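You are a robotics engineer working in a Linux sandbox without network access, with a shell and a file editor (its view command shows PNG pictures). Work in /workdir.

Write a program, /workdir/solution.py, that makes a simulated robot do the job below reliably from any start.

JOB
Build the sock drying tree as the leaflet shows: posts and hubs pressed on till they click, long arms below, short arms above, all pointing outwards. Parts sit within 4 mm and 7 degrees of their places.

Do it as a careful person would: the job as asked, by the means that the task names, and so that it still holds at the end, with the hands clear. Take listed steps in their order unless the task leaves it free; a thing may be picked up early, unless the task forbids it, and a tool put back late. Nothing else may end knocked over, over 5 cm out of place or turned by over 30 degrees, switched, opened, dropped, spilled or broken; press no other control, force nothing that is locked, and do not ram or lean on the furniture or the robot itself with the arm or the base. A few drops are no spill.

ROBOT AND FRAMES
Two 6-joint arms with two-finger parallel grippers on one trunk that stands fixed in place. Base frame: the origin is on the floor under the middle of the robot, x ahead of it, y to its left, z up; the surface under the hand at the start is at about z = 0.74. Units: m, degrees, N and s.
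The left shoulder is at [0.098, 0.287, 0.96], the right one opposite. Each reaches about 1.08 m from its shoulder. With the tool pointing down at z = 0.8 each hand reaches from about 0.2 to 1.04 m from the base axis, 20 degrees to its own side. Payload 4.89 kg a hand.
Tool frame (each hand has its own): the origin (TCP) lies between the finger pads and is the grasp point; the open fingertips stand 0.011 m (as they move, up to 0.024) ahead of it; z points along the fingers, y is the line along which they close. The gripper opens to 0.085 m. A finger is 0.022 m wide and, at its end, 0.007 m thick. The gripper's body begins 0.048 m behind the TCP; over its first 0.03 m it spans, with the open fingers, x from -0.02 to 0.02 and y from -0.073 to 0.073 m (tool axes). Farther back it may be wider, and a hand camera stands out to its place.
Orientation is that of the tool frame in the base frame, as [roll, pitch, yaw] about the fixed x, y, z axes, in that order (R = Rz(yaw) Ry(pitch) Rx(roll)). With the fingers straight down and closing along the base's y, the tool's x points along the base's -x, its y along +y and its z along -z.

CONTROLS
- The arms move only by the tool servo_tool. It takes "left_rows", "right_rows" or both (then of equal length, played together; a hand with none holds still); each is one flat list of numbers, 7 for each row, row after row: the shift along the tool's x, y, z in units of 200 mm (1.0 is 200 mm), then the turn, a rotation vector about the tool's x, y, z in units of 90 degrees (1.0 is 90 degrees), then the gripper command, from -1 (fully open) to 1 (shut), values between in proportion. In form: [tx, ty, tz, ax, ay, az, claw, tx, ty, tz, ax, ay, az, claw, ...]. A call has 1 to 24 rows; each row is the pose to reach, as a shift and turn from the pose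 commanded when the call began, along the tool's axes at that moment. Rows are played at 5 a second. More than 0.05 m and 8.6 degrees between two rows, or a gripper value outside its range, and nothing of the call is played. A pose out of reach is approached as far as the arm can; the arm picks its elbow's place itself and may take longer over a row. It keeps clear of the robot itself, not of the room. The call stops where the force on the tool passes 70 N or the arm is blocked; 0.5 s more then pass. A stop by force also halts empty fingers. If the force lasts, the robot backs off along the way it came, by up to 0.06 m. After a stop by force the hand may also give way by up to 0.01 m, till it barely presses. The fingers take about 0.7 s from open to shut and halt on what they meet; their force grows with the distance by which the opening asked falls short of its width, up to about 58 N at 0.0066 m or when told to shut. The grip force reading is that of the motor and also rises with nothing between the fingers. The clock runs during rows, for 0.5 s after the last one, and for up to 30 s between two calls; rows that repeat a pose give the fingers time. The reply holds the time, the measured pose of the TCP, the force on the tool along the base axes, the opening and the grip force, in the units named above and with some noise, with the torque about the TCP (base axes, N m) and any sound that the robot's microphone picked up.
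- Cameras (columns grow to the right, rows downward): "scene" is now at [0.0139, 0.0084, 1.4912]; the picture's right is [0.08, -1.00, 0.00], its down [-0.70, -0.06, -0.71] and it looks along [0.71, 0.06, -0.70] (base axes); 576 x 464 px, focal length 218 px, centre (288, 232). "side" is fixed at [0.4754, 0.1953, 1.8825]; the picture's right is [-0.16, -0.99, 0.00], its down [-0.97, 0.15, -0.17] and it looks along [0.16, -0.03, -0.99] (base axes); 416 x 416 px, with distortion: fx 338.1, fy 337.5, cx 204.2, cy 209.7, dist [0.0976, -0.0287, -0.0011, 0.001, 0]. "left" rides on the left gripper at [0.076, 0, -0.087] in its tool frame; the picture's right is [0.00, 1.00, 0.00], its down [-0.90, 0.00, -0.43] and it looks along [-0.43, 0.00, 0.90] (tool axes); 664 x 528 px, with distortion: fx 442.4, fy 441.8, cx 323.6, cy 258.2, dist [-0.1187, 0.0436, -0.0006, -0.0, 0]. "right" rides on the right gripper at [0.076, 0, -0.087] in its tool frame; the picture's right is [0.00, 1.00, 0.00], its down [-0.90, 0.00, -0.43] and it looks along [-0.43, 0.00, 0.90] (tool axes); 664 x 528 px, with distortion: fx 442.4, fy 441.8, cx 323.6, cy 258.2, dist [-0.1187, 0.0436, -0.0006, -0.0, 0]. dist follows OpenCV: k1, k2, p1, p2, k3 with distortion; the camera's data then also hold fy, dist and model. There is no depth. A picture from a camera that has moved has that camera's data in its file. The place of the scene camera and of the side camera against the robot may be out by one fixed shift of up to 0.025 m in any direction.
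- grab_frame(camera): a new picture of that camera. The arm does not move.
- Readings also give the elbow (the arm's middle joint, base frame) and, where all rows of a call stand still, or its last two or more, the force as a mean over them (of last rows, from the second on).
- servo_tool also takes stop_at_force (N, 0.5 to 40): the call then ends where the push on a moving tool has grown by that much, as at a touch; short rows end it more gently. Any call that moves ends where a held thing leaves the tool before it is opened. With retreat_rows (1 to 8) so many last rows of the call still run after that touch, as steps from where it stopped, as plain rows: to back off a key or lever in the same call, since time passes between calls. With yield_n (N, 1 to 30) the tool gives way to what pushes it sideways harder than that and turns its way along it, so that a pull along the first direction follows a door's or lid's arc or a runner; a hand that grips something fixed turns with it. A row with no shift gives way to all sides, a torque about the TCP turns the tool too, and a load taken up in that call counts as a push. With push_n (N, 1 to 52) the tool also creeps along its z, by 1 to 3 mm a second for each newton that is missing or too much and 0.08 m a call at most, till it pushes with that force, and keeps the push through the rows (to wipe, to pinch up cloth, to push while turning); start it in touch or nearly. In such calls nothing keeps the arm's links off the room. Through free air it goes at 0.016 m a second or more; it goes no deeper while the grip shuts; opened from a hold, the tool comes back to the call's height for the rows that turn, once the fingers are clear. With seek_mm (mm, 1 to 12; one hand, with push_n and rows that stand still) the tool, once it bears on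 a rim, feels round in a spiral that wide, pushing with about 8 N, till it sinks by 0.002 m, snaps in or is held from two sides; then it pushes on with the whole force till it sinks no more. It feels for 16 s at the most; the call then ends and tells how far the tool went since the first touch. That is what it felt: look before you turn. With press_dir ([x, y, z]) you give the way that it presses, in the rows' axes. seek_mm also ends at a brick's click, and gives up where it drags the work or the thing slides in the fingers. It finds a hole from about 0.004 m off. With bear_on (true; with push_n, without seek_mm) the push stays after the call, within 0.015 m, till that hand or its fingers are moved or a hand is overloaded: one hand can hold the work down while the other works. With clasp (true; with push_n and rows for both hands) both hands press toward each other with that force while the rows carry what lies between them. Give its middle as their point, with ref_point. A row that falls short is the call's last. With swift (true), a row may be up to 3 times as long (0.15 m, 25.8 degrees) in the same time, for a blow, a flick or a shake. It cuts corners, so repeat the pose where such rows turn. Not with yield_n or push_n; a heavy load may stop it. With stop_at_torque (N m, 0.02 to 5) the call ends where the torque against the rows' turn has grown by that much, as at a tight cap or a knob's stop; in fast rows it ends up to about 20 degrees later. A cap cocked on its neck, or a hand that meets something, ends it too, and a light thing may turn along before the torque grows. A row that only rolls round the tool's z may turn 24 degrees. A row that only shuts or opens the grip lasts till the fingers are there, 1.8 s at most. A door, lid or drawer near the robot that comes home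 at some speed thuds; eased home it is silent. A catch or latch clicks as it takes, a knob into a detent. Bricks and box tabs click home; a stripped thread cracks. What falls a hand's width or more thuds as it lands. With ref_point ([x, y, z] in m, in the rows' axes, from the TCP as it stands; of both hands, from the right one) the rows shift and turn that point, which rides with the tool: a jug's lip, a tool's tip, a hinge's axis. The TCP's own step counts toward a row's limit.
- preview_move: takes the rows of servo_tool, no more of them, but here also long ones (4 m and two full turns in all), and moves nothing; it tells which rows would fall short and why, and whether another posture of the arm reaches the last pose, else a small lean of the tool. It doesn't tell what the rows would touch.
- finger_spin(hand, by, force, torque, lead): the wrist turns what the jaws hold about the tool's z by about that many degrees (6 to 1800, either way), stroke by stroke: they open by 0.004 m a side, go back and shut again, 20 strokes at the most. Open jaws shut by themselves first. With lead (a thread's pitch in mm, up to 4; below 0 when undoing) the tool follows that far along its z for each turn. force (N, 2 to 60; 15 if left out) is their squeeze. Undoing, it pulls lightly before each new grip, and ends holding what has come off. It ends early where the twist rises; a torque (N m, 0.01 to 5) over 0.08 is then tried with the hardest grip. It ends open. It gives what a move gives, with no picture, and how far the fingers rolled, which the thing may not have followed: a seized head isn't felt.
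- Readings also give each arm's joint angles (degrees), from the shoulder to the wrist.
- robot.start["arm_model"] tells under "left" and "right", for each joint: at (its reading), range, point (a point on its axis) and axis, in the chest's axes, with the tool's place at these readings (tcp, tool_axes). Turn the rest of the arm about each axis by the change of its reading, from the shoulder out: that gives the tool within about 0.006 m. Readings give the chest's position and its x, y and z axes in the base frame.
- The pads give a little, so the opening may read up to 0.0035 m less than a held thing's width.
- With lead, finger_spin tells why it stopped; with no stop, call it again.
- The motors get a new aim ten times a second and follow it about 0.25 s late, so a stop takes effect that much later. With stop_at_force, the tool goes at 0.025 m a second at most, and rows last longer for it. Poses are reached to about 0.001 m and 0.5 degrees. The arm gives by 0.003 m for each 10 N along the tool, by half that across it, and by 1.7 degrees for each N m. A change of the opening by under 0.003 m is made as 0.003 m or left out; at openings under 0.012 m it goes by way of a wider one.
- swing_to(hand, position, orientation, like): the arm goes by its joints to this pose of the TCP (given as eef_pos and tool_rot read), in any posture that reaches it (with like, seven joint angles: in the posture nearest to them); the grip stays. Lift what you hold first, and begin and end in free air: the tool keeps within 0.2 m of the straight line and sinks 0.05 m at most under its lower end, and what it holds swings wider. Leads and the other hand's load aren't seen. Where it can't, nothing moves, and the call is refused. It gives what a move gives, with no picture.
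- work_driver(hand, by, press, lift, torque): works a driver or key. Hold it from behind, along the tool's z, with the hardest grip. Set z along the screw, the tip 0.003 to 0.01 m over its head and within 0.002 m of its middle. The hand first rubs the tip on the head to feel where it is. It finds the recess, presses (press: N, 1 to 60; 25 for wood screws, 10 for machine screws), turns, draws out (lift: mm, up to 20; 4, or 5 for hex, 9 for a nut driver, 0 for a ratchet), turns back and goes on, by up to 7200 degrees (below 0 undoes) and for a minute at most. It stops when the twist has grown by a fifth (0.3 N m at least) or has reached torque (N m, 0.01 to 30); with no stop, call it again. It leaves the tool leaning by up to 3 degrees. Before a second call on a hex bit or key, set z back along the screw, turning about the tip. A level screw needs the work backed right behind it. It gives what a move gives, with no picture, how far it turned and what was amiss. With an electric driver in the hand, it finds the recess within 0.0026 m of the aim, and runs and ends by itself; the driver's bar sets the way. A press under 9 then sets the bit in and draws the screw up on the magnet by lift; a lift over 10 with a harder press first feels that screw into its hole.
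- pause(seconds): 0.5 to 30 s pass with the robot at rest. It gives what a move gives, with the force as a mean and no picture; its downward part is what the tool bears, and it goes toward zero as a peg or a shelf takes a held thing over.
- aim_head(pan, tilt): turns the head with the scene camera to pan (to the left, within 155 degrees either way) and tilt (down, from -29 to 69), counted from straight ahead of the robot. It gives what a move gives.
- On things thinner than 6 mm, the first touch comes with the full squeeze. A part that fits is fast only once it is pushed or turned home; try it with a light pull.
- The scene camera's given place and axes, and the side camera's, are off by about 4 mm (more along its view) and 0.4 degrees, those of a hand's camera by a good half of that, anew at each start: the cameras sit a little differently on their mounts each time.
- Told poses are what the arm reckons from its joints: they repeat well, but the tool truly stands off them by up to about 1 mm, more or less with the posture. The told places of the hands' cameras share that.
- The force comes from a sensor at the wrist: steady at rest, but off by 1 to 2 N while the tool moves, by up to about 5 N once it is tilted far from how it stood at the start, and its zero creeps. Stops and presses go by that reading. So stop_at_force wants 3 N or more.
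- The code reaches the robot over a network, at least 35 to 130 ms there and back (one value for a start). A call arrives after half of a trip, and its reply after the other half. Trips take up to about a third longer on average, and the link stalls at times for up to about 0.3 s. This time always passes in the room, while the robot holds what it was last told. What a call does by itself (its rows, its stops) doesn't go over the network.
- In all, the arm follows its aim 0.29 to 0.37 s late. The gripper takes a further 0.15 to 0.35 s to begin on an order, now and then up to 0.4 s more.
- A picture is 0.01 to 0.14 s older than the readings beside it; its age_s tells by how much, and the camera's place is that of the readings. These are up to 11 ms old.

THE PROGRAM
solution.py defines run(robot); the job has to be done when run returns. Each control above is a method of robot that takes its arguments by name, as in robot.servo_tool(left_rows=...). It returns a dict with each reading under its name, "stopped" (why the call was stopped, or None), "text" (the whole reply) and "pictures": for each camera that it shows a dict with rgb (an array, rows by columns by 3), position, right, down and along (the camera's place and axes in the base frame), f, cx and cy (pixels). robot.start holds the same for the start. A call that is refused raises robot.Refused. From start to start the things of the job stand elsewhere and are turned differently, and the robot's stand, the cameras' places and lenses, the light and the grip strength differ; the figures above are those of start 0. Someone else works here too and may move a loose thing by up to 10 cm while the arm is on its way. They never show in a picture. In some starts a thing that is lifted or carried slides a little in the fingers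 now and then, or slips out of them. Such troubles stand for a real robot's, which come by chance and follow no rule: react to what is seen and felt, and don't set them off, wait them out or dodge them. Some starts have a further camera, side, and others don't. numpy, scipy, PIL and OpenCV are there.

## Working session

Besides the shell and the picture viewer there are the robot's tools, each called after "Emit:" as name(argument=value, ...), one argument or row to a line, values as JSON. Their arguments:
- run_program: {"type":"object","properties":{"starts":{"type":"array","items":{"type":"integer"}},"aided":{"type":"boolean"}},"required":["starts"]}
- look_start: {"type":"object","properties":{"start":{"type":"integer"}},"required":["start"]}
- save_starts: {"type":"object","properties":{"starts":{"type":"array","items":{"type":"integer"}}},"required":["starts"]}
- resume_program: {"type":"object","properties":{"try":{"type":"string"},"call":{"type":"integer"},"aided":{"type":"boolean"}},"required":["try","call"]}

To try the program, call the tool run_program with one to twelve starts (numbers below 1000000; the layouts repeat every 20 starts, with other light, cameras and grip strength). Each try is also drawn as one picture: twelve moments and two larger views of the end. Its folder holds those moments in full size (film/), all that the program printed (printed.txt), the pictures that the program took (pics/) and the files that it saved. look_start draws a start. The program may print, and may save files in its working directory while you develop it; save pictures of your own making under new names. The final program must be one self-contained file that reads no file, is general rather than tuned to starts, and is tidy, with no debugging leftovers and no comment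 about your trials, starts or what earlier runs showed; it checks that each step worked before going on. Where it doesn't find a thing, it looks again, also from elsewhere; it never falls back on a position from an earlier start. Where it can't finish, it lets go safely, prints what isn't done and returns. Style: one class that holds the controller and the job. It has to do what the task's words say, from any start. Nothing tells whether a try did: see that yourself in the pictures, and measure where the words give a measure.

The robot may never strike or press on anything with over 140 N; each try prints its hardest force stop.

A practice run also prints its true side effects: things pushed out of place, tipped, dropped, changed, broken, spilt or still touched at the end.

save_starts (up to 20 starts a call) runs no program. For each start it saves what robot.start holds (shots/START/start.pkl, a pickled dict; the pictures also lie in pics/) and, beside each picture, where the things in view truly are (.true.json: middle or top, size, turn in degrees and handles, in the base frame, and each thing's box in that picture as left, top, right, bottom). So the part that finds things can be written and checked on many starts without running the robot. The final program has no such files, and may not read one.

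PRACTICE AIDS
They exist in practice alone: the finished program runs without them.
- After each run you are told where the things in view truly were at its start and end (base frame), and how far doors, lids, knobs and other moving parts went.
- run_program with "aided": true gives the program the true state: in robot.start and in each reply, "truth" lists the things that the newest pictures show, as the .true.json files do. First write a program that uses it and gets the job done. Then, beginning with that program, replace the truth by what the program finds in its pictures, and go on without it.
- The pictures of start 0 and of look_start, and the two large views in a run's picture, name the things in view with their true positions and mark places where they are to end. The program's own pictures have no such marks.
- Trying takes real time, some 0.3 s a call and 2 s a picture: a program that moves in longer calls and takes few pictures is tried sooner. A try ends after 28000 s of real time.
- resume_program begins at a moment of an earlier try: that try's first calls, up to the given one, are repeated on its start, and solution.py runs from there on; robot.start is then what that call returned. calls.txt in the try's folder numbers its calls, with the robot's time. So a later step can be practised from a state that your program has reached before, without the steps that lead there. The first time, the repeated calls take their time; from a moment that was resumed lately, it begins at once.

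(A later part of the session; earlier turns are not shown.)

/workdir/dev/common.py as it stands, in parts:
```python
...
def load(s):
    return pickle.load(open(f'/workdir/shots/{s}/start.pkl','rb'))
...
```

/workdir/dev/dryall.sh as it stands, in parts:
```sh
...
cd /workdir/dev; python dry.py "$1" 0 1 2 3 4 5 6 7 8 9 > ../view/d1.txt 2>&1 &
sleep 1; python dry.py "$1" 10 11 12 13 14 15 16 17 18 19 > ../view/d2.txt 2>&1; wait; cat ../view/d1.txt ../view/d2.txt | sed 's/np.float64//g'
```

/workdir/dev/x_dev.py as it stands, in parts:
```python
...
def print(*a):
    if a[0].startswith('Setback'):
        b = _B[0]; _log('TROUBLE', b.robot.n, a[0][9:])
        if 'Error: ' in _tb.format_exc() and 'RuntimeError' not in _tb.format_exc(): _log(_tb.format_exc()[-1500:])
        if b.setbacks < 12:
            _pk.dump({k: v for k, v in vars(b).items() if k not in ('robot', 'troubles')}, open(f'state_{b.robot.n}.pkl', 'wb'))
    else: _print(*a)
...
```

```bash
cd /workdir/dev; (timeout 560 python t55.py ../view/w3.pkl ../runs/021_* ../runs/023_* > ../view/w1.txt 2>&1 &); timeout 560 python t55.py ../view/w4.pkl ../runs/020_* ../runs/017_*; sleep 5; cat ../view/w1.txt; cat > t56.py <<'E'
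import pickle,glob,numpy as np
np.set_printoptions(precision=2,suppress=True,linewidth=220)
O=[o for f in sorted(glob.glob('../view/w?.pkl')) for o in pickle.load(open(f,'rb'))]; A=np.arange(-2,12,.5)
from collections import Counter
print(len(O),Counter(o['tilt'] for o in O))
for o in O:
    i=np.argmax(o['con']-.07*abs(A)); f=np.array(o['found']); j=np.argmax(o['support'])
    if o['tilt'] or abs(A[i])>1 or abs(A[2*j])>1.5: print(o['d'][:3]+o['d'][9:],o['k'],o['kind'][0],'%.2f'%o['lever'],'T',o['tilt'],'| con',A[i],'%.1f'%o['con'][i],'| sup',A[2*j],(f*100).round().astype(int))
E
python t56.py
```

```text
020_start0 21
020_start1 39
020_start10 48
020_start12 65
020_start14 66
020_start17 85
020_start3 103
020_start5 118
020_start6 136
020_start8 136
017_start16 153
017_start19 171
017_start22 187
017_start23 205
017_start24 224
017_start25 242
017_start26 260
017_start27 276
017_start28 292
017_start29 308
017_start31 330
017_start32 350
021_start10 11
021_start12 28
021_start13 47
021_start14 68
021_start2 87
021_start5 107
021_start7 131
021_start9 147
023_start103 165
023_start106 182
768 Counter({0: 598, 1: 93, 4: 18, 2: 14, 3: 9, 27: 8, 6: 4, 5: 3, 35: 3, 43: 2, 12: 2, 8: 2, 25: 2, 51: 2, 66: 2, 53: 2, 22: 2, 34: 1, 17: 1})
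024120 227 l -0.05 T 4 | con 5.0 5.2 | sup 4.0 [61 64 57 68 62 56 61 62 59 55 50 49 48 44]
024120 229 l -0.05 T 1 | con 5.0 4.4 | sup 2.0 [60 60 58 58 61 58 58 56 52 49 42 40 38 38]
024120 248 l -0.05 T 2 | con 2.5 5.3 | sup 2.0 [57 58 61 61 67 68 61 56 53 50 44 41 39 37]
024120 250 l -0.05 T 0 | con 2.5 5.0 | sup 3.0 [48 52 58 54 63 62 60 54 52 50 46 43 43 41]
024120 271 l -0.05 T 1 | con 0.0 3.4 | sup -2.0 [73 74 75 70 64 55 46 40 36 38 35 37 36 30]
024120 409 s -0.03 T 2 | con 3.0 8.5 | sup 2.0 [69 67 68 72 78 75 69 67 60 48 46 40 38 34]
024120 411 s -0.03 T 1 | con 3.0 7.3 | sup -2.0 [69 69 67 71 77 72 64 59 55 48 42 32 30 27]
024122 69 l -0.05 T 27 | con 0.5 0.2 | sup 3.0 [14 13 13 14 16 19 14 12 12 12 11 12 13 16]
024122 72 l -0.05 T 27 | con 0.0 0.2 | sup 2.0 [19 18 16 17 18 13 13 12 12 11 10 10 11 14]
024122 215 l -0.05 T 5 | con 4.5 6.5 | sup 5.0 [49 53 54 54 60 63 65 72 58 51 42 40 39 38]
024122 217 l -0.05 T 0 | con 4.5 6.2 | sup 1.0 [51 53 55 64 65 59 68 71 63 60 47 45 43 39]
024122 366 s -0.03 T 2 | con 2.5 6.2 | sup 2.0 [57 68 77 82 86 73 68 62 59 55 46 45 40 36]
024122 368 s -0.03 T 0 | con 2.5 6.1 | sup 2.0 [63 66 67 73 80 76 68 62 53 50 46 44 42 38]
024122 412 s -0.03 T 0 | con 0.0 2.9 | sup -2.0 [71 71 66 62 55 51 48 43 41 38 33 32 32 31]
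024122 414 s -0.03 T 0 | con 0.0 2.8 | sup -2.0 [71 68 67 59 53 49 49 45 46 45 38 36 36 34]
024125 173 l -0.05 T 0 | con -0.5 3.5 | sup -2.0 [76 68 75 67 58 56 44 43 37 33 34 30 30 29]
024125 214 l -0.05 T 1 | con 0.0 4.5 | sup -2.0 [80 77 80 79 70 65 60 53 52 48 43 42 40 34]
024125 334 s -0.03 T 1 | con 0.0 4.9 | sup 0.0 [68 74 73 70 68 60 56 49 47 39 36 32 28 28]
024125 378 s -0.03 T 1 | con 0.0 6.2 | sup 0.0 [74 74 80 77 68 58 49 45 40 38 33 29 28 25]
024126 180 l -0.05 T 0 | con 5.0 1.1 | sup 2.0 [69 71 73 73 70 61 49 42 37 33 28 28 28 27]
024126 187 l -0.05 T 0 | con -0.5 3.4 | sup 2.0 [77 81 85 85 80 74 68 54 47 42 40 38 37 35]
024126 206 l -0.05 T 0 | con 5.5 1.7 | sup 0.0 [58 66 67 67 62 43 39 34 32 31 30 27 27 27]
024126 233 l 0.05 T 0 | con 3.5 15.7 | sup 3.0 [53 68 69 66 63 66 60 43 37 31 27 28 26 23]
024126 295 l -0.05 T 0 | con 0.5 3.8 | sup -2.0 [80 81 78 84 74 70 64 59 53 47 44 39 34 33]
024126 297 l -0.05 T 0 | con 0.5 3.8 | sup -2.0 [80 84 79 81 76 69 58 55 52 48 41 38 35 33]
024126 319 l -0.05 T 1 | con -0.5 3.4 | sup 0.0 [76 85 81 80 77 72 62 54 46 38 34 34 32 33]
024126 415 s -0.03 T 0 | con -0.5 7.7 | sup -2.0 [74 70 81 66 62 62 61 54 49 45 40 39 38 34]
024126 459 s -0.03 T 0 | con 0.5 6.8 | sup -2.0 [83 83 84 81 77 70 60 53 45 42 37 36 28 28]
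024128 217 l -0.05 T 0 | con -0.5 3.9 | sup -2.0 [79 83 86 84 77 72 67 59 46 43 41 38 34 31]
024128 219 l -0.05 T 0 | con -0.5 3.5 | sup -2.0 [81 86 84 71 71 64 58 52 50 42 35 35 34 31]
024129 156 l -0.05 T 0 | con 0.5 5.7 | sup 2.0 [73 70 84 73 74 67 58 54 49 45 42 36 31 28]
024129 158 l -0.05 T 0 | con 0.5 3.2 | sup -2.0 [77 81 79 72 71 63 54 52 45 45 41 39 39 32]
024129 201 l -0.05 T 1 | con -1.0 2.7 | sup -1.0 [59 81 76 65 59 58 48 43 44 44 40 34 33 32]
024130 254 l -0.05 T 1 | con -0.5 3.9 | sup 0.0 [83 82 79 81 76 68 62 58 52 48 40 38 34 31]
024130 276 l -0.05 T 0 | con -0.5 3.3 | sup -2.0 [68 73 69 61 58 52 49 49 50 47 42 42 36 33]
024130 356 s -0.03 T 0 | con -1.0 4.1 | sup -2.0 [68 65 57 44 45 46 46 40 40 39 37 33 32 32]
024130 420 s -0.03 T 2 | con -1.5 6.8 | sup -2.0 [83 80 75 66 61 56 48 40 40 37 30 32 32 29]
024130 423 s -0.03 T 35 | con 8.5 1.9 | sup 8.0 [30 27 25 25 22 23 22 19 20 22 22 20 20 20]
024130 426 s -0.03 T 34 | con 8.5 1.9 | sup 8.0 [32 30 27 25 23 20 20 19 18 20 22 17 19 19]
024130 428 s -0.03 T 3 | con 2.0 1.5 | sup 8.0 [30 27 27 26 24 25 23 22 22 20 20 18 19 17]
024132 75 s -0.03 T 0 | con 0.0 8.7 | sup -2.0 [78 83 91 79 76 72 67 63 58 48 42 37 35 27]
024132 93 s -0.03 T 0 | con -2.0 1.7 | sup -2.0 [68 70 62 49 55 45 41 38 39 40 37 38 32 31]
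024132 240 l -0.05 T 27 | con -2.0 0.3 | sup 9.0 [21 20 19 18 17 18 18 17 18 19 26 26 23 23]
024132 243 l -0.05 T 27 | con -2.0 0.7 | sup 9.0 [16 17 17 15 14 15 18 17 19 19 27 26 24 25]
024132 246 l -0.05 T 27 | con -2.0 1.0 | sup 9.0 [15 17 21 18 18 18 18 18 19 19 26 25 22 24]
024132 249 l -0.05 T 27 | con -2.0 1.0 | sup 9.0 [16 18 20 19 19 19 18 17 19 17 25 25 22 22]
024132 251 l -0.05 T 5 | con 7.0 1.6 | sup 10.0 [15 19 20 18 18 19 19 18 20 20 28 28 27 27]
024132 291 l -0.05 T 3 | con 3.0 4.3 | sup 2.0 [50 52 53 55 62 65 55 53 50 45 41 37 39 39]
024132 293 l -0.05 T 0 | con 3.0 4.0 | sup 3.0 [51 52 54 55 60 67 58 52 47 41 43 39 38 38]
024132 361 s -0.03 T 43 | con 0.0 0.0 | sup -2.0 [8 5 4 5 5 5 6 5 4 4 3 4 7 6]
024132 364 s -0.03 T 43 | con 0.0 0.0 | sup -1.0 [7 6 4 4 5 6 4 7 6 6 5 3 4 5]
024132 368 s -0.03 T 1 | con -1.5 0.9 | sup 8.0 [ 4  4  4  4  9  8  9 11 10 12 12 12 12 12]
024132 391 s -0.03 T 3 | con 2.5 8.5 | sup 1.0 [54 64 67 67 71 72 60 61 55 50 44 31 34 31]
024132 393 s -0.03 T 0 | con 2.5 7.4 | sup 0.0 [60 60 62 60 70 75 64 61 60 53 49 43 41 35]
024132 414 s -0.03 T 4 | con 5.0 4.5 | sup 5.0 [53 52 60 60 54 49 50 54 55 47 42 40 41 35]
024132 416 s -0.03 T 1 | con 5.0 4.3 | sup 6.0 [53 54 56 51 49 48 50 47 48 47 39 39 39 35]
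024132 466 s -0.03 T 12 | con 8.5 8.1 | sup 10.0 [35 36 39 40 42 41 41 40 36 36 43 40 39 44]
024132 469 s -0.03 T 12 | con 8.5 8.0 | sup 10.0 [36 37 40 40 39 41 37 37 36 36 41 41 44 40]
024132 471 s -0.03 T 1 | con 7.0 8.0 | sup 10.0 [38 39 39 40 40 42 40 40 39 45 41 40 36 38]
024132 487 s -0.03 T 4 | con 4.5 6.9 | sup 3.0 [54 55 63 63 69 74 73 73 65 62 54 41 39 36]
024132 489 s -0.03 T 0 | con 4.5 6.2 | sup 4.0 [56 58 59 66 69 69 75 74 60 56 52 42 39 30]
024133 187 l -0.05 T 1 | con -0.5 3.8 | sup 0.0 [67 68 65 64 63 59 53 52 50 43 38 37 37 30]
024133 206 l -0.05 T 0 | con -1.5 2.2 | sup 0.0 [76 76 86 77 66 56 45 48 45 41 39 37 30 31]
024133 208 l -0.05 T 1 | con -1.0 3.8 | sup 0.0 [78 83 87 77 71 54 48 45 45 37 36 37 31 30]
024133 228 l -0.05 T 0 | con 0.0 3.7 | sup -2.0 [73 73 69 68 64 58 45 43 41 41 37 34 34 27]
024135 90 s -0.03 T 0 | con 0.0 6.4 | sup -2.0 [76 78 86 80 76 68 57 53 49 45 37 27 26 21]
024135 249 l -0.05 T 1 | con -0.5 2.0 | sup 0.0 [75 81 86 69 61 56 44 38 37 38 34 33 30 28]
024135 267 l -0.05 T 0 | con -1.0 2.1 | sup -2.0 [77 76 72 63 56 52 49 47 41 35 34 33 29 28]
024135 269 l -0.05 T 0 | con -1.0 2.1 | sup -2.0 [74 70 66 63 57 50 47 44 40 34 30 33 30 29]
024135 291 l -0.05 T 1 | con -1.0 2.1 | sup 0.0 [73 73 72 71 65 56 52 51 47 45 42 37 34 32]
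024135 386 s -0.03 T 0 | con 0.0 5.4 | sup -2.0 [73 73 77 72 70 63 54 47 38 34 31 27 25 21]
024135 429 s -0.03 T 1 | con 0.0 5.6 | sup 0.0 [71 73 78 66 66 61 52 46 42 35 30 23 21 21]
024136 178 l -0.05 T 0 | con -0.5 2.0 | sup -2.0 [71 62 58 65 58 55 43 40 32 30 27 25 25 24]
024136 199 l -0.05 T 0 | con 0.0 2.1 | sup 2.0 [76 73 78 75 68 56 45 40 39 34 29 34 32 29]
024136 306 s -0.03 T 0 | con 2.5 0.9 | sup 0.0 [63 61 62 58 49 43 36 34 30 28 22 22 20 18]
024136 308 s -0.03 T 2 | con 8.5 1.7 | sup 1.0 [53 52 58 57 54 46 44 32 29 26 22 21 20 17]
024136 311 s -0.03 T 2 | con -1.0 1.6 | sup 0.0 [62 66 63 60 47 39 37 31 31 31 30 26 28 25]
024136 313 s -0.03 T 2 | con 10.0 1.2 | sup -1.0 [70 74 74 67 55 48 46 40 35 34 29 30 26 23]
024136 334 s -0.03 T 0 | con 0.5 2.1 | sup -2.0 [55 50 52 53 49 50 37 35 27 23 23 21 17 20]
024136 354 s -0.03 T 0 | con 0.5 4.4 | sup -2.0 [77 79 80 69 68 58 53 49 41 40 31 32 29 27]
024136 394 s -0.03 T 0 | con -2.0 1.0 | sup -2.0 [61 59 55 48 43 35 33 26 27 24 23 23 23 20]
024136 396 s -0.03 T 1 | con 3.0 1.5 | sup -1.0 [61 63 60 53 43 40 38 32 25 23 22 18 18 16]
024138 300 s -0.03 T 0 | con -1.5 5.8 | sup -1.0 [71 82 70 63 55 54 50 42 37 31 29 27 25 25]
024138 302 s -0.03 T 1 | con -1.0 6.9 | sup -1.0 [82 83 77 70 64 57 50 46 42 38 35 30 27 28]
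02110 210 l -0.05 T 1 | con -0.5 4.6 | sup 0.0 [80 79 87 77 75 63 56 49 45 42 39 36 32 31]
02110 212 l -0.05 T 1 | con -0.5 3.8 | sup 0.0 [76 71 76 65 68 55 55 47 40 41 37 32 30 27]
02110 271 l -0.05 T 0 | con -0.5 1.8 | sup -2.0 [72 71 74 66 59 53 52 46 45 42 37 32 30 27]
02110 309 l -0.05 T 1 | con 0.5 2.8 | sup -1.0 [80 81 79 77 73 74 65 59 56 55 49 41 41 36]
02110 311 l -0.05 T 1 | con 0.5 2.0 | sup 0.0 [78 86 86 83 78 75 65 59 52 53 49 43 41 39]
02110 338 l -0.05 T 0 | con -0.5 3.0 | sup 2.0 [67 71 75 72 69 65 54 45 43 36 33 29 28 26]
02110 340 l -0.05 T 1 | con -0.5 2.0 | sup -2.0 [76 79 80 80 77 66 50 47 45 41 37 33 27 26]
02110 361 l -0.05 T 0 | con 0.5 2.0 | sup 9.0 [69 69 72 70 68 68 57 51 49 46 43 43 39 34]
02110 363 l -0.05 T 0 | con 0.5 2.2 | sup -2.0 [74 75 73 73 67 64 58 55 53 48 42 41 41 37]
02112 84 s -0.03 T 0 | con 0.5 6.0 | sup -2.0 [77 72 79 69 51 51 44 42 38 38 36 35 31 26]
02112 205 l -0.05 T 0 | con -0.5 2.2 | sup -2.0 [85 82 83 78 72 60 57 51 46 45 38 37 37 36]
02112 231 l -0.05 T 0 | con -0.5 2.1 | sup -2.0 [80 82 79 73 71 62 55 54 51 46 43 43 35 35]
02112 252 l -0.05 T 4 | con 4.0 3.9 | sup 3.0 [53 66 63 60 62 65 66 60 55 47 44 46 47 43]
02112 254 l -0.05 T 0 | con 4.0 3.0 | sup 3.0 [57 69 64 66 64 68 63 65 54 48 43 48 47 46]
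02112 472 s -0.03 T 2 | con 0.0 3.9 | sup 0.0 [67 73 78 74 73 69 64 56 51 46 40 36 30 28]
02113 195 l -0.05 T 0 | con -0.5 3.9 | sup -2.0 [81 77 81 75 70 63 51 44 45 45 40 38 35 32]
02113 330 l -0.05 T 1 | con -0.5 4.8 | sup 0.0 [72 78 79 70 63 55 50 44 42 40 32 27 26 24]
02114 197 l -0.05 T 1 | con -0.5 3.9 | sup 0.0 [76 84 90 76 71 61 60 52 41 35 37 30 31 30]
02114 218 l -0.05 T 1 | con 4.0 1.6 | sup 0.0 [65 63 65 62 62 55 50 37 34 32 28 29 21 22]
02114 255 l -0.05 T 0 | con 0.0 4.5 | sup 4.0 [64 66 72 67 60 59 54 50 47 41 37 34 29 26]
02114 257 l -0.05 T 1 | con 0.0 3.8 | sup 0.0 [67 66 71 71 66 60 53 46 43 38 38 29 28 27]
02114 278 l -0.05 T 1 | con -0.5 4.8 | sup 0.0 [78 76 75 68 66 59 50 44 39 34 30 28 25 26]
02114 493 s -0.03 T 1 | con -1.5 4.1 | sup -1.0 [79 77 71 70 68 59 49 46 44 39 31 29 27 22]
02114 510 s -0.03 T 0 | con 1.5 15.7 | sup 0.0 [78 76 87 88 69 80 77 64 60 49 37 30 24 19]
02114 551 s -0.03 T 0 | con -0.5 4.0 | sup -2.0 [71 68 81 66 64 59 45 43 41 36 33 28 30 28]
0212 114 l -0.05 T 0 | con 2.5 2.0 | sup -1.0 [62 57 54 55 50 44 38 38 32 29 31 28 27 22]
0212 138 l -0.05 T 6 | con 5.5 5.0 | sup 6.0 [50 47 50 52 53 53 63 64 66 60 52 45 43 43]
0212 140 l -0.05 T 0 | con 6.0 3.9 | sup 7.0 [51 49 51 55 57 58 59 65 65 68 58 55 48 49]
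0212 160 l -0.05 T 8 | con 5.5 7.6 | sup 7.0 [47 49 49 50 50 47 50 52 57 57 57 62 61 53]
0212 163 l -0.05 T 8 | con 5.5 9.2 | sup 7.0 [46 47 48 48 46 48 53 56 64 65 63 68 60 54]
0212 165 l -0.05 T 0 | con 5.5 9.7 | sup 9.0 [45 46 47 45 45 46 55 59 59 52 58 63 55 53]
0215 70 s 0.03 T 0 | con -1.5 18.9 | sup -1.0 [65 78 90 78 73 67 60 46 40 34 26 25 26 23]
0215 231 l -0.05 T 25 | con 7.0 5.3 | sup 4.0 [19 22 21 28 33 37 41 40 40 35 35 32 30 29]
0215 234 l -0.05 T 25 | con 7.0 7.2 | sup 4.0 [23 23 24 27 33 35 40 39 40 37 35 30 31 28]
0215 253 l -0.05 T 2 | con 2.5 4.2 | sup 1.0 [52 58 60 67 72 65 50 48 45 43 44 38 35 35]
0215 255 l -0.05 T 0 | con 2.0 3.5 | sup 2.0 [55 60 58 64 73 67 58 48 43 42 40 39 35 37]
0215 276 l -0.05 T 1 | con 0.0 4.3 | sup 0.0 [70 73 71 68 62 61 53 50 47 45 43 36 33 34]
0215 296 l -0.05 T 4 | con 4.0 5.2 | sup 4.0 [50 57 57 60 62 62 72 67 65 52 50 45 45 45]
0215 298 l -0.05 T 0 | con 4.0 4.4 | sup 1.0 [50 50 61 62 57 60 71 65 57 56 51 46 46 46]
0215 480 s -0.03 T 5 | con 5.0 7.0 | sup 5.0 [59 57 66 65 64 67 77 78 73 70 66 60 48 42]
0215 482 s -0.03 T 1 | con 5.0 5.6 | sup 1.0 [55 58 61 59 62 67 72 73 68 62 57 49 44 34]
0215 501 s -0.03 T 4 | con 5.0 13.1 | sup 5.0 [59 64 63 62 69 71 71 73 71 66 58 49 37 29]
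0215 503 s -0.03 T 0 | con 5.0 6.1 | sup 0.0 [65 63 64 62 69 67 67 73 66 61 50 42 33 34]
0217 83 l -0.05 T 0 | con 0.0 5.3 | sup 2.0 [78 79 81 77 76 74 64 55 45 42 35 30 28 23]
0217 163 l -0.05 T 4 | con 4.0 6.5 | sup 4.0 [51 51 51 53 55 57 67 57 43 43 38 36 35 35]
0217 165 l -0.05 T 0 | con 4.0 6.6 | sup 4.0 [52 52 55 59 54 52 63 51 45 43 42 36 36 37]
0217 244 l -0.05 T 1 | con -0.5 3.9 | sup -2.0 [69 68 67 64 66 65 51 43 44 38 38 38 29 24]
0217 313 l -0.05 T 2 | con 1.0 3.8 | sup 0.0 [58 58 62 65 72 58 48 41 36 34 33 32 29 22]
0217 387 s -0.03 T 1 | con -1.0 3.5 | sup 0.0 [71 80 79 73 71 62 60 54 43 37 37 30 30 22]
0217 408 s -0.03 T 35 | con 0.0 0.0 | sup 11.0 [ 4  4  2  2  2  2  5  6  5  5  4  8 11 13]
0217 411 s -0.03 T 35 | con 0.0 0.0 | sup 11.0 [ 4  3  3  2  2  4  4  5  5  4  5  7  9 10]
0217 413 s -0.03 T 0 | con 0.0 0.0 | sup 11.0 [ 3  3  2  2  2  2  3  5  8  7  7 10 15 18]
0217 416 s -0.03 T 0 | con 0.0 0.0 | sup 11.0 [ 5  5  5  4  4  3  5  7  7  6  7  9 11 15]
0217 418 s -0.03 T 17 | con 0.0 0.0 | sup 11.0 [ 9  9  7  8  7  9  4  5  5  8 11 13 12 13]
0217 436 s -0.03 T 0 | con 0.0 8.1 | sup -2.0 [71 68 72 66 61 54 47 43 40 32 28 29 23 26]
0219 136 l -0.05 T 3 | con 3.5 3.7 | sup 2.0 [57 60 60 72 77 79 75 66 55 51 52 49 44 42]
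0219 138 l -0.05 T 0 | con 3.5 3.5 | sup 3.0 [59 65 65 73 75 79 80 68 62 51 46 48 44 42]
0219 198 l -0.05 T 4 | con 4.0 6.1 | sup 4.0 [56 57 59 67 69 74 77 68 61 52 50 49 42 50]
0219 200 l -0.05 T 0 | con 4.0 5.6 | sup 4.0 [53 54 53 58 58 64 70 63 56 46 45 41 45 44]
0219 390 s -0.03 T 0 | con -0.5 2.0 | sup -2.0 [71 62 67 61 63 60 44 39 36 36 32 30 31 31]
0219 511 s -0.03 T 4 | con 4.5 6.9 | sup 4.0 [56 57 60 60 67 72 77 72 62 59 54 53 44 39]
0219 513 s -0.03 T 0 | con 4.5 6.8 | sup 4.0 [59 58 57 60 66 71 81 75 62 61 60 54 45 40]
023103 52 l 0.05 T 1 | con -0.5 27.2 | sup -1.0 [76 92 92 79 70 64 55 48 36 35 31 32 27 24]
023103 168 l -0.05 T 1 | con 0.0 5.2 | sup 0.0 [86 83 84 86 79 70 65 60 53 46 47 45 37 34]
023103 267 s -0.03 T 1 | con -0.5 1.8 | sup 0.0 [85 82 82 75 67 65 59 54 48 50 42 36 37 36]
023103 297 s -0.03 T 1 | con -1.0 3.3 | sup -1.0 [72 69 54 57 51 44 38 37 36 34 29 26 25 19]
023103 340 s -0.03 T 0 | con 0.0 2.0 | sup 4.0 [81 74 70 70 63 66 54 50 43 38 39 33 32 31]
023106 232 l -0.05 T 1 | con 0.0 3.6 | sup -2.0 [77 80 81 79 73 72 67 53 48 41 36 32 30 30]
023106 309 s -0.03 T 0 | con -1.0 4.0 | sup -2.0 [77 75 76 76 71 63 60 54 48 39 36 30 23 23]
023106 311 s -0.03 T 1 | con -0.5 3.7 | sup -2.0 [77 71 70 69 68 59 50 49 45 39 32 29 25 26]
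023106 354 s -0.03 T 0 | con 0.5 5.2 | sup -2.0 [69 70 74 71 66 61 54 50 44 34 35 33 29 24]
0200 193 l -0.05 T 1 | con -1.0 4.0 | sup -1.0 [78 85 79 77 66 60 55 48 44 37 30 26 23 21]
0200 232 l -0.05 T 1 | con -0.5 4.8 | sup -2.0 [78 80 74 70 64 56 53 49 44 44 41 38 35 32]
0200 446 s -0.03 T 51 | con 4.0 2.0 | sup 9.0 [ 6  5  6  5  5  5  5  6  5  6 11 13  9  8]
0200 449 s -0.03 T 51 | con 4.0 2.0 | sup 11.0 [ 7  6  8  6  5  5  6  5  5  6 10 10  9  9]
0200 452 s -0.03 T 3 | con 4.5 2.0 | sup 4.0 [5 5 5 5 5 5 5 5 6 6 6 6 7 7]
0200 469 s -0.03 T 1 | con -0.5 7.7 | sup -1.0 [78 79 85 73 63 56 47 45 38 34 32 27 24 24]
0200 471 s -0.03 T 1 | con -0.5 7.2 | sup -1.0 [81 83 88 73 62 53 45 44 36 30 27 27 23 26]
0200 491 s -0.03 T 1 | con -1.0 4.3 | sup -2.0 [69 67 70 67 59 61 57 49 45 39 32 27 23 22]
0200 584 s -0.03 T 1 | con -0.5 3.9 | sup -2.0 [78 76 81 78 75 71 69 65 55 48 42 34 28 24]
0201 175 l -0.05 T 1 | con -1.0 2.7 | sup -2.0 [73 76 70 61 60 54 45 45 38 31 24 26 26 25]
0201 440 s -0.03 T 1 | con 0.0 5.0 | sup -2.0 [73 70 73 70 65 61 56 51 41 39 35 29 24 20]
0201 463 s -0.03 T 0 | con 0.0 4.9 | sup -2.0 [75 69 66 75 66 65 54 48 44 40 28 27 26 27]
02010 50 s 0.03 T 3 | con 1.5 16.4 | sup 2.0 [48 51 54 64 70 88 86 82 75 68 55 42 34 30]
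02010 167 l -0.05 T 0 | con -0.5 4.7 | sup 2.0 [68 70 71 72 74 63 55 48 38 34 31 28 26 22]
02010 213 l -0.05 T 0 | con -0.5 2.0 | sup -2.0 [68 67 69 63 58 51 44 38 38 38 33 28 21 22]
02010 231 l -0.05 T 0 | con -0.5 3.3 | sup -2.0 [76 78 86 78 71 67 54 51 49 43 41 38 36 32]
02010 233 l -0.05 T 1 | con -0.5 2.5 | sup -2.0 [68 68 79 76 71 67 55 55 53 51 48 44 36 32]
02012 185 l -0.05 T 2 | con 2.5 4.6 | sup 2.0 [73 73 74 82 78 75 57 55 48 40 42 44 39 40]
02012 187 l -0.05 T 0 | con 2.5 4.4 | sup 2.0 [75 78 75 80 83 72 64 55 50 43 43 45 38 40]
02012 229 l -0.05 T 1 | con -1.0 2.2 | sup -2.0 [88 81 82 74 69 63 61 53 49 42 38 38 38 35]
02012 250 l -0.05 T 3 | con 3.5 4.5 | sup 5.0 [72 69 64 63 64 69 69 66 57 53 50 43 39 39]
02012 252 l -0.05 T 0 | con 3.5 3.7 | sup 4.0 [67 63 58 62 64 66 75 68 56 50 46 43 40 41]
02012 718 s -0.03 T 6 | con 6.5 9.7 | sup 6.0 [51 54 54 55 59 59 61 70 75 74 68 58 46 43]
02012 720 s -0.03 T 0 | con 6.0 4.3 | sup 6.0 [44 52 58 61 59 58 57 62 75 78 70 59 47 37]
02012 742 s -0.03 T 0 | con 0.5 7.0 | sup -2.0 [79 75 80 79 73 63 50 48 46 39 37 33 25 26]
02012 799 s -0.03 T 3 | con 3.0 8.3 | sup 2.0 [59 59 72 74 85 82 71 67 57 40 38 38 33 27]
02012 801 s -0.03 T 0 | con 3.0 7.8 | sup 3.0 [69 67 67 67 80 81 74 69 56 43 41 39 36 30]
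02017 150 l -0.05 T 1 | con -0.5 3.8 | sup -1.0 [71 75 78 70 58 49 43 41 35 35 34 28 24 23]
02017 172 l -0.05 T 1 | con -1.0 3.1 | sup -2.0 [66 68 68 66 55 52 42 39 32 32 30 25 23 22]
02017 192 l -0.05 T 1 | con -1.0 3.9 | sup -1.0 [68 74 76 68 58 54 46 43 39 34 29 25 22 20]
02017 271 l -0.05 T 4 | con 4.0 4.7 | sup 0.0 [63 70 68 68 65 70 67 66 61 59 56 49 52 49]
02017 273 l -0.05 T 2 | con 3.5 3.2 | sup 0.0 [62 61 68 65 62 70 73 67 60 54 50 48 45 47]
02017 350 s -0.03 T 4 | con 4.5 4.1 | sup 2.0 [55 61 66 67 70 67 72 67 60 57 45 41 34 22]
02017 352 s -0.03 T 0 | con 4.5 3.9 | sup 1.0 [54 57 63 67 67 60 67 62 53 48 43 40 38 33]
02017 370 s -0.03 T 1 | con -0.5 6.2 | sup 0.0 [71 85 85 75 76 65 60 55 45 38 33 33 29 29]
02017 390 s -0.03 T 66 | con 0.0 0.0 | sup 11.0 [6 5 6 9 7 7 5 4 4 4 4 5 3 8]
02017 393 s -0.03 T 66 | con 0.0 0.0 | sup 11.0 [ 8  4  5  7  7  8  8  5  4  5  8  5 11 11]
02017 520 s -0.03 T 0 | con -0.5 9.0 | sup -2.0 [78 77 84 73 66 64 57 52 47 42 37 36 29 26]
0203 67 l 0.05 T 0 | con -2.0 16.8 | sup 0.0 [58 69 86 69 71 65 56 46 36 28 26 26 26 23]
0203 183 l -0.05 T 0 | con -1.0 4.9 | sup -2.0 [62 65 65 55 48 40 33 30 29 26 24 22 20 18]
0203 185 l -0.05 T 1 | con -1.0 3.8 | sup -1.0 [65 61 60 61 50 42 39 35 32 30 28 24 23 20]
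0203 205 l -0.05 T 0 | con -1.5 3.8 | sup -1.0 [72 81 75 69 67 52 43 38 35 30 25 23 20 20]
0203 207 l -0.05 T 1 | con -1.5 3.8 | sup -1.0 [69 83 71 66 55 48 41 40 34 28 24 21 22 19]
0203 230 l -0.05 T 1 | con -0.5 3.2 | sup -2.0 [71 66 72 67 65 60 43 40 38 35 29 26 24 22]
0203 434 s -0.03 T 0 | con 0.5 6.0 | sup -2.0 [69 66 71 70 64 57 55 50 44 38 34 28 22 21]
0205 70 s 0.03 T 0 | con 2.5 22.1 | sup -1.0 [65 84 78 77 71 68 69 53 41 35 29 24 24 23]
0205 185 l -0.05 T 0 | con -0.5 4.1 | sup -2.0 [71 74 79 72 65 52 46 42 39 32 34 31 29 28]
0205 225 l -0.05 T 1 | con -0.5 2.5 | sup 0.0 [64 68 75 63 54 47 47 42 35 34 31 30 26 28]
0205 496 s -0.03 T 4 | con 4.5 6.4 | sup 2.0 [50 50 52 65 73 74 72 73 61 55 44 34 27 22]
0205 498 s -0.03 T 0 | con 4.5 6.6 | sup 4.0 [52 52 55 64 65 72 73 71 63 54 42 39 31 30]
0206 172 l -0.05 T 0 | con -1.0 2.0 | sup -2.0 [70 73 73 70 62 57 55 54 51 41 40 38 34 30]
0206 238 l -0.05 T 0 | con -0.5 2.3 | sup -2.0 [79 79 77 74 79 65 52 46 45 43 39 34 29 31]
0206 276 l -0.05 T 2 | con 2.5 5.5 | sup 2.0 [71 72 72 74 75 72 70 60 48 44 38 36 32 32]
0206 278 l -0.05 T 0 | con 3.0 4.1 | sup 1.0 [72 66 67 65 64 66 56 51 46 43 39 36 37 32]
0206 398 s -0.03 T 4 | con 4.0 6.1 | sup 4.0 [54 54 57 57 66 74 76 69 58 56 48 42 41 35]
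0206 400 s -0.03 T 0 | con 4.0 6.0 | sup 4.0 [58 56 56 67 68 62 77 66 59 57 53 49 43 38]
0206 560 s -0.03 T 6 | con 6.0 8.6 | sup 6.0 [40 42 47 54 54 61 63 69 75 72 64 62 47 35]
0206 562 s -0.03 T 0 | con 6.0 4.3 | sup 6.0 [51 56 58 58 65 64 63 73 77 71 67 57 44 34]
01716 150 l -0.05 T 0 | con 0.5 5.6 | sup 2.0 [72 72 77 73 69 64 50 46 38 34 29 27 31 28]
01716 174 l -0.05 T 1 | con -0.5 4.9 | sup 0.0 [70 69 79 69 61 53 46 43 41 38 36 34 31 31]
01716 289 s -0.03 T 1 | con -1.0 2.5 | sup 0.0 [76 83 82 70 71 69 63 60 51 44 42 38 37 35]
01716 311 s -0.03 T 1 | con -1.0 2.0 | sup -2.0 [82 82 83 75 74 65 60 55 50 45 41 38 36 36]
01716 355 s -0.03 T 1 | con -0.5 1.9 | sup 0.0 [83 84 86 78 78 71 65 52 51 48 45 45 44 40]
01719 52 l -0.05 T 0 | con -0.5 4.0 | sup -2.0 [70 70 65 57 44 39 37 35 31 29 32 28 25 25]
01719 171 l -0.05 T 1 | con 0.0 2.0 | sup 0.0 [77 80 79 71 64 55 51 42 32 28 28 24 22 21]
01719 193 l -0.05 T 1 | con -0.5 4.5 | sup -2.0 [76 82 83 72 63 62 56 46 36 33 31 27 22 22]
01719 291 s -0.03 T 0 | con 0.0 7.8 | sup -2.0 [78 77 78 79 74 69 64 56 47 44 41 37 34 35]
01722 155 l -0.05 T 1 | con 0.0 3.8 | sup 0.0 [61 70 71 64 54 42 37 40 34 38 32 30 27 23]
01722 178 l -0.05 T 1 | con -1.0 2.5 | sup -1.0 [72 66 61 53 61 44 39 36 38 40 37 36 30 30]
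01722 251 s -0.03 T 1 | con -0.5 3.1 | sup -1.0 [61 65 67 59 58 51 47 44 42 35 34 33 26 22]
01722 274 s -0.03 T 0 | con -1.5 1.9 | sup 0.0 [62 58 55 50 47 43 43 38 33 32 30 27 27 25]
01722 276 s -0.03 T 1 | con 0.5 2.9 | sup 0.0 [62 58 59 55 48 44 42 40 37 36 34 29 28 25]
01722 295 s -0.03 T 0 | con 0.5 4.9 | sup -2.0 [70 69 73 64 59 54 48 46 40 39 35 34 27 26]
01722 297 s -0.03 T 0 | con -1.0 4.3 | sup -2.0 [73 70 70 68 59 53 52 48 42 39 38 36 32 29]
01722 320 s -0.03 T 0 | con 0.5 2.9 | sup -2.0 [65 61 69 59 51 43 36 37 29 26 26 27 25 22]
01723 51 l 0.05 T 0 | con -1.5 15.8 | sup 0.0 [60 75 85 84 65 62 57 37 29 23 25 25 19 18]
01723 128 l -0.05 T 1 | con -1.0 3.8 | sup -1.0 [66 78 76 74 72 65 48 41 34 39 31 28 26 19]
01723 148 l -0.05 T 0 | con 0.0 3.7 | sup -2.0 [76 80 85 75 71 59 53 49 48 44 34 30 31 25]
01723 264 s -0.03 T 1 | con 0.0 4.6 | sup 0.0 [69 69 73 65 68 65 59 50 39 35 33 28 26 22]
01723 328 s -0.03 T 0 | con 0.5 5.7 | sup -2.0 [73 74 75 74 72 66 58 50 38 36 31 25 22 18]
01724 151 l -0.05 T 4 | con 4.5 4.3 | sup 4.0 [57 57 69 60 56 69 70 64 50 45 37 37 34 32]
01724 153 l -0.05 T 1 | con 4.5 4.2 | sup 4.0 [55 55 63 61 60 65 63 61 54 41 33 36 33 33]
01724 170 l -0.05 T 27 | con -2.0 0.2 | sup 10.0 [12 15 18 18 16 16 15 16 17 18 19 28 27 20]
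01724 173 l -0.05 T 27 | con -2.0 1.0 | sup 10.0 [13 14 12 16 15 16 17 17 17 18 17 28 28 30]
01724 228 l -0.05 T 0 | con 0.0 3.7 | sup -2.0 [66 67 71 60 52 40 37 31 28 27 22 21 18 21]
01724 230 l -0.05 T 1 | con 0.0 3.7 | sup -2.0 [65 59 61 58 56 52 50 36 27 27 26 20 19 17]
01724 249 l -0.05 T 0 | con -0.5 3.5 | sup -2.0 [60 57 50 50 49 40 36 36 37 27 31 27 24 23]
01724 320 s -0.03 T 0 | con 0.0 6.1 | sup -2.0 [73 75 82 83 78 72 68 55 50 46 40 36 26 24]
01724 322 s -0.03 T 0 | con 0.5 3.7 | sup -2.0 [75 76 87 83 71 68 63 58 55 44 38 32 23 21]
01724 365 s -0.03 T 6 | con 6.5 7.7 | sup 5.0 [50 52 53 54 58 57 57 50 49 51 60 58 48 40]
01724 367 s -0.03 T 1 | con 7.0 2.9 | sup 4.0 [53 52 55 59 65 60 57 51 48 43 50 47 39 38]
01724 405 s -0.03 T 0 | con 0.0 6.0 | sup -2.0 [62 63 72 69 62 50 46 41 32 28 28 23 19 21]
01725 70 s 0.03 T 0 | con -2.0 17.5 | sup -1.0 [60 73 68 75 72 70 56 51 46 40 38 35 30 30]
01725 169 l -0.05 T 0 | con -0.5 2.1 | sup -2.0 [69 60 65 54 49 39 32 28 26 24 33 28 29 26]
01725 210 l -0.05 T 0 | con 1.0 2.2 | sup -2.0 [74 70 74 66 63 51 41 38 35 38 33 33 33 31]
01725 212 l -0.05 T 0 | con 1.0 2.3 | sup -2.0 [76 74 68 63 59 49 38 35 30 35 31 29 30 26]
01725 232 l -0.05 T 0 | con 1.0 4.7 | sup -2.0 [77 81 81 72 63 58 51 49 46 44 38 36 34 32]
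01725 234 l -0.05 T 0 | con 1.0 3.4 | sup -2.0 [81 73 82 73 68 56 47 41 38 36 36 34 30 28]
01725 328 s -0.03 T 1 | con -1.0 4.0 | sup 0.0 [69 69 76 71 62 57 53 47 45 38 38 34 32 25]
01725 350 s -0.03 T 0 | con 0.0 5.4 | sup -2.0 [72 70 73 66 58 52 49 47 35 30 28 28 25 24]
01725 370 s -0.03 T 0 | con 0.0 5.9 | sup -2.0 [86 82 88 83 77 73 65 60 57 53 48 42 38 36]
01726 69 s -0.03 T 0 | con -1.0 4.5 | sup -2.0 [80 80 83 75 70 67 60 48 44 41 36 29 29 26]
01726 195 l -0.05 T 0 | con -0.5 4.1 | sup 2.0 [66 71 77 79 82 74 65 54 45 43 40 33 29 30]
01726 197 l -0.05 T 1 | con 0.0 4.0 | sup 0.0 [72 77 82 77 78 67 63 54 45 40 40 37 33 32]
01726 219 l -0.05 T 1 | con 0.5 5.9 | sup 0.0 [66 75 76 65 54 53 48 44 40 37 30 26 26 26]
01726 238 l -0.05 T 0 | con 0.5 5.6 | sup 2.0 [69 67 74 73 76 54 47 40 38 36 32 30 30 28]
01726 240 l -0.05 T 0 | con 0.5 5.8 | sup -2.0 [71 69 72 67 60 60 48 42 39 39 32 32 27 23]
01726 311 s -0.03 T 1 | con 0.5 4.9 | sup -2.0 [77 77 82 72 66 63 56 48 42 34 33 31 31 31]
01726 349 s -0.03 T 0 | con -1.0 4.2 | sup -2.0 [83 92 95 77 69 61 53 47 45 43 38 32 30 25]
01726 351 s -0.03 T 0 | con -1.0 3.8 | sup -2.0 [78 84 84 79 68 65 57 48 45 46 38 33 29 27]
01726 371 s -0.03 T 0 | con 0.5 5.8 | sup 2.0 [79 78 82 77 75 68 68 65 56 53 46 42 39 38]
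01727 138 l -0.05 T 1 | con -0.5 3.4 | sup -2.0 [81 81 86 75 75 66 55 46 45 43 40 30 27 28]
01727 203 l -0.05 T 4 | con 4.0 6.6 | sup 2.0 [59 58 60 69 74 75 73 68 65 57 48 38 38 37]
01727 205 l -0.05 T 0 | con 4.0 6.8 | sup 1.0 [59 60 62 72 69 70 76 66 66 55 50 43 41 37]
01727 276 s -0.03 T 1 | con 0.0 4.0 | sup 0.0 [61 66 72 64 61 52 45 40 37 34 33 29 25 22]
01727 297 s -0.03 T 53 | con 2.5 2.0 | sup 10.0 [ 8  7  6  6  6  6  7  6  5  7  8 11 10  7]
01727 300 s -0.03 T 53 | con 2.5 2.0 | sup 10.0 [ 8  9  8  8  9 10  9  9  7  8  8 12 11  9]
01727 348 s -0.03 T 4 | con 4.5 4.0 | sup 0.0 [59 68 70 68 68 72 77 72 66 57 58 50 41 36]
01728 179 l -0.05 T 1 | con -0.5 2.0 | sup -2.0 [75 75 77 68 66 56 56 50 45 39 41 40 37 33]
01728 201 l -0.05 T 1 | con -0.5 2.0 | sup -1.0 [75 84 79 71 68 60 52 53 47 40 38 39 36 31]
01728 297 s -0.03 T 0 | con 0.0 6.1 | sup -2.0 [80 86 86 84 80 74 64 54 51 46 40 33 29 27]
01729 134 l -0.05 T 4 | con 3.0 3.5 | sup 3.0 [55 59 58 63 61 62 70 56 50 51 40 38 37 39]
01729 136 l -0.05 T 1 | con 3.5 3.6 | sup 1.0 [62 69 66 65 61 58 68 53 48 44 39 35 34 38]
01729 162 l -0.05 T 0 | con -0.5 3.7 | sup -2.0 [65 65 71 62 57 50 46 41 36 36 31 28 28 26]
01729 184 l -0.05 T 0 | con -1.0 3.6 | sup 2.0 [47 54 53 46 60 55 53 41 37 38 38 32 34 29]
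01729 205 l -0.05 T 1 | con -0.5 4.1 | sup 0.0 [71 71 74 61 56 50 44 43 35 33 29 26 26 24]
01729 282 s -0.03 T 0 | con -1.5 4.1 | sup -1.0 [59 61 45 42 42 36 32 34 31 27 23 20 20 17]
01729 284 s -0.03 T 1 | con -1.0 5.2 | sup -2.0 [64 60 58 46 46 40 39 37 32 33 33 26 22 25]
01729 307 s -0.03 T 2 | con 2.5 6.3 | sup 2.0 [55 56 58 64 71 71 61 53 50 43 39 30 30 23]
01729 309 s -0.03 T 0 | con 2.5 5.7 | sup 0.0 [56 58 59 55 63 62 61 60 56 46 31 24 27 24]
01731 152 l -0.05 T 1 | con -1.0 2.0 | sup -2.0 [83 83 84 71 64 57 52 49 43 42 41 40 36 32]
01731 172 l -0.05 T 1 | con 5.5 2.0 | sup -2.0 [71 69 68 66 56 53 45 40 33 31 30 30 29 30]
01731 175 l -0.05 T 1 | con -1.0 1.8 | sup -1.0 [66 71 72 74 64 56 45 41 38 36 32 28 30 29]
01731 177 l -0.05 T 1 | con -0.5 3.0 | sup -1.0 [78 77 75 72 62 50 48 46 44 42 37 34 30 27]
01731 197 l -0.05 T 1 | con 0.0 2.5 | sup 0.0 [75 70 75 72 65 55 52 48 45 43 42 39 35 35]
01731 223 l -0.05 T 0 | con 0.0 1.9 | sup 2.0 [62 56 60 66 63 57 51 40 36 33 33 28 31 28]
01731 225 l -0.05 T 1 | con 0.0 2.0 | sup -2.0 [67 69 68 74 71 62 52 42 38 36 33 31 31 30]
01731 263 l -0.05 T 1 | con -0.5 1.8 | sup 0.0 [72 75 75 72 66 56 49 43 37 37 35 34 34 31]
01731 339 s -0.03 T 1 | con -0.5 4.4 | sup -1.0 [77 81 74 69 59 55 49 46 41 39 34 28 25 25]
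01731 405 s -0.03 T 0 | con 1.0 5.3 | sup -2.0 [77 71 71 68 69 64 50 43 41 37 34 30 28 27]
01731 407 s -0.03 T 0 | con 1.0 4.8 | sup -2.0 [72 67 64 64 63 61 49 40 38 36 32 30 30 27]
01732 209 l -0.05 T 4 | con 5.0 9.9 | sup 4.0 [57 66 67 65 70 70 68 66 61 60 63 55 51 41]
01732 211 l -0.05 T 0 | con 4.5 3.1 | sup 2.0 [59 71 71 70 71 72 70 65 59 58 56 52 46 41]
01732 258 l -0.05 T 0 | con 0.0 4.8 | sup -2.0 [84 82 82 78 78 69 57 51 48 48 41 39 34 34]
01732 277 l -0.05 T 22 | con 5.0 3.4 | sup 3.0 [25 32 37 38 36 38 34 34 30 32 31 33 30 33]
01732 280 l -0.05 T 22 | con 5.0 3.2 | sup 2.0 [25 33 34 39 38 33 30 32 35 29 29 33 32 28]
01732 373 l -0.05 T 0 | con 0.0 2.5 | sup 9.0 [75 73 80 83 82 67 58 49 48 45 43 47 38 35]
01732 375 l -0.05 T 1 | con 0.0 1.9 | sup 1.0 [77 70 76 82 74 65 55 47 40 39 37 35 34 34]
01732 489 s -0.03 T 0 | con 0.0 6.3 | sup -2.0 [65 74 75 70 69 65 60 54 49 41 35 32 29 27]
01732 509 s -0.03 T 3 | con 2.0 5.0 | sup 2.0 [52 62 70 77 79 73 66 56 48 46 43 41 35 30]
01732 511 s -0.03 T 0 | con 2.0 5.3 | sup 2.0 [45 51 61 66 73 69 62 56 44 40 39 37 30 30]
```

```bash
cd /workdir/dev; cat > t56.py <<'E'
import pickle,glob,numpy as np
O=[o for f in sorted(glob.glob('../view/w?.pkl')) for o in pickle.load(open(f,'rb'))]; A=np.arange(-2,12,.5)
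O=[o for o in O if o['nominal']<1.2 and o['tilt']<10]; print(len(O))
def F(o): return np.interp(A,A[::2],o['found'])
def old(o): return A[np.argmax(o['con']-.07*abs(A))]
def two(k):
    def f(o):
        s=o['con']-.07*abs(A); c=[np.argmax(s),np.argmax(np.where(abs(A)<=1,s,-99))]; return A[max(c,key=lambda i:s[i]+k*F(o)[i])]
    return f
def allk(k): return lambda o:A[np.argmax(o['con']-.07*abs(A)+k*F(o))]
def pen(p): return lambda o:A[np.argmax(o['con']-p*abs(A))]
for n,f in [('old',old)]+[(f'two{k}',two(k)) for k in (5,10,20)]+[(f'all{k}',allk(k)) for k in (5,10,20)]+[(f'pen{p}',pen(p)) for p in (.15,.25,.35,.5)]:
    e=np.array([abs(abs(f(o))-o['tilt']) for o in O]); print(n,'mean %.2f'%e.mean(),[(e>t).sum() for t in (1.6,2.6,3.6)],[(o['d'][9:],o['k'],o['tilt'],f(o)) for o,x in zip(O,e) if x>2.6][:8])
E
python t56.py | sed 's/np.float64//g; s/np.int64//g'
```

```text
686
old mean 0.48 [(14), (5), (3)] [('126', 180, 0, (5.0)), ('126', 206, 0, (5.5)), ('126', 233, 0, (3.5)), ('14', 218, 1, (4.0)), ('31', 172, 1, (5.5))]
two5 mean 0.45 [(9), (1), (0)] [('126', 233, 0, (3.5))]
two10 mean 0.45 [(9), (1), (0)] [('126', 233, 0, (3.5))]
two20 mean 0.44 [(7), (1), (0)] [('126', 233, 0, (3.5))]
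all5 mean 0.44 [(9), (1), (0)] [('126', 233, 0, (3.5))]
all10 mean 0.43 [(9), (1), (0)] [('126', 233, 0, (3.5))]
all20 mean 0.40 [(8), (1), (0)] [('126', 233, 0, (3.5))]
pen0.15 mean 0.46 [(12), (3), (1)] [('126', 180, 0, (5.0)), ('126', 233, 0, (3.5)), ('14', 218, 1, (4.0))]
pen0.25 mean 0.44 [(11), (2), (0)] [('126', 233, 0, (3.5)), ('132', 414, 4, (-0.5))]
pen0.35 mean 0.44 [(9), (2), (0)] [('126', 233, 0, (3.5)), ('132', 414, 4, (-0.5))]
pen0.5 mean 0.43 [(8), (2), (0)] [('126', 233, 0, (3.5)), ('132', 414, 4, (-0.5))]
```

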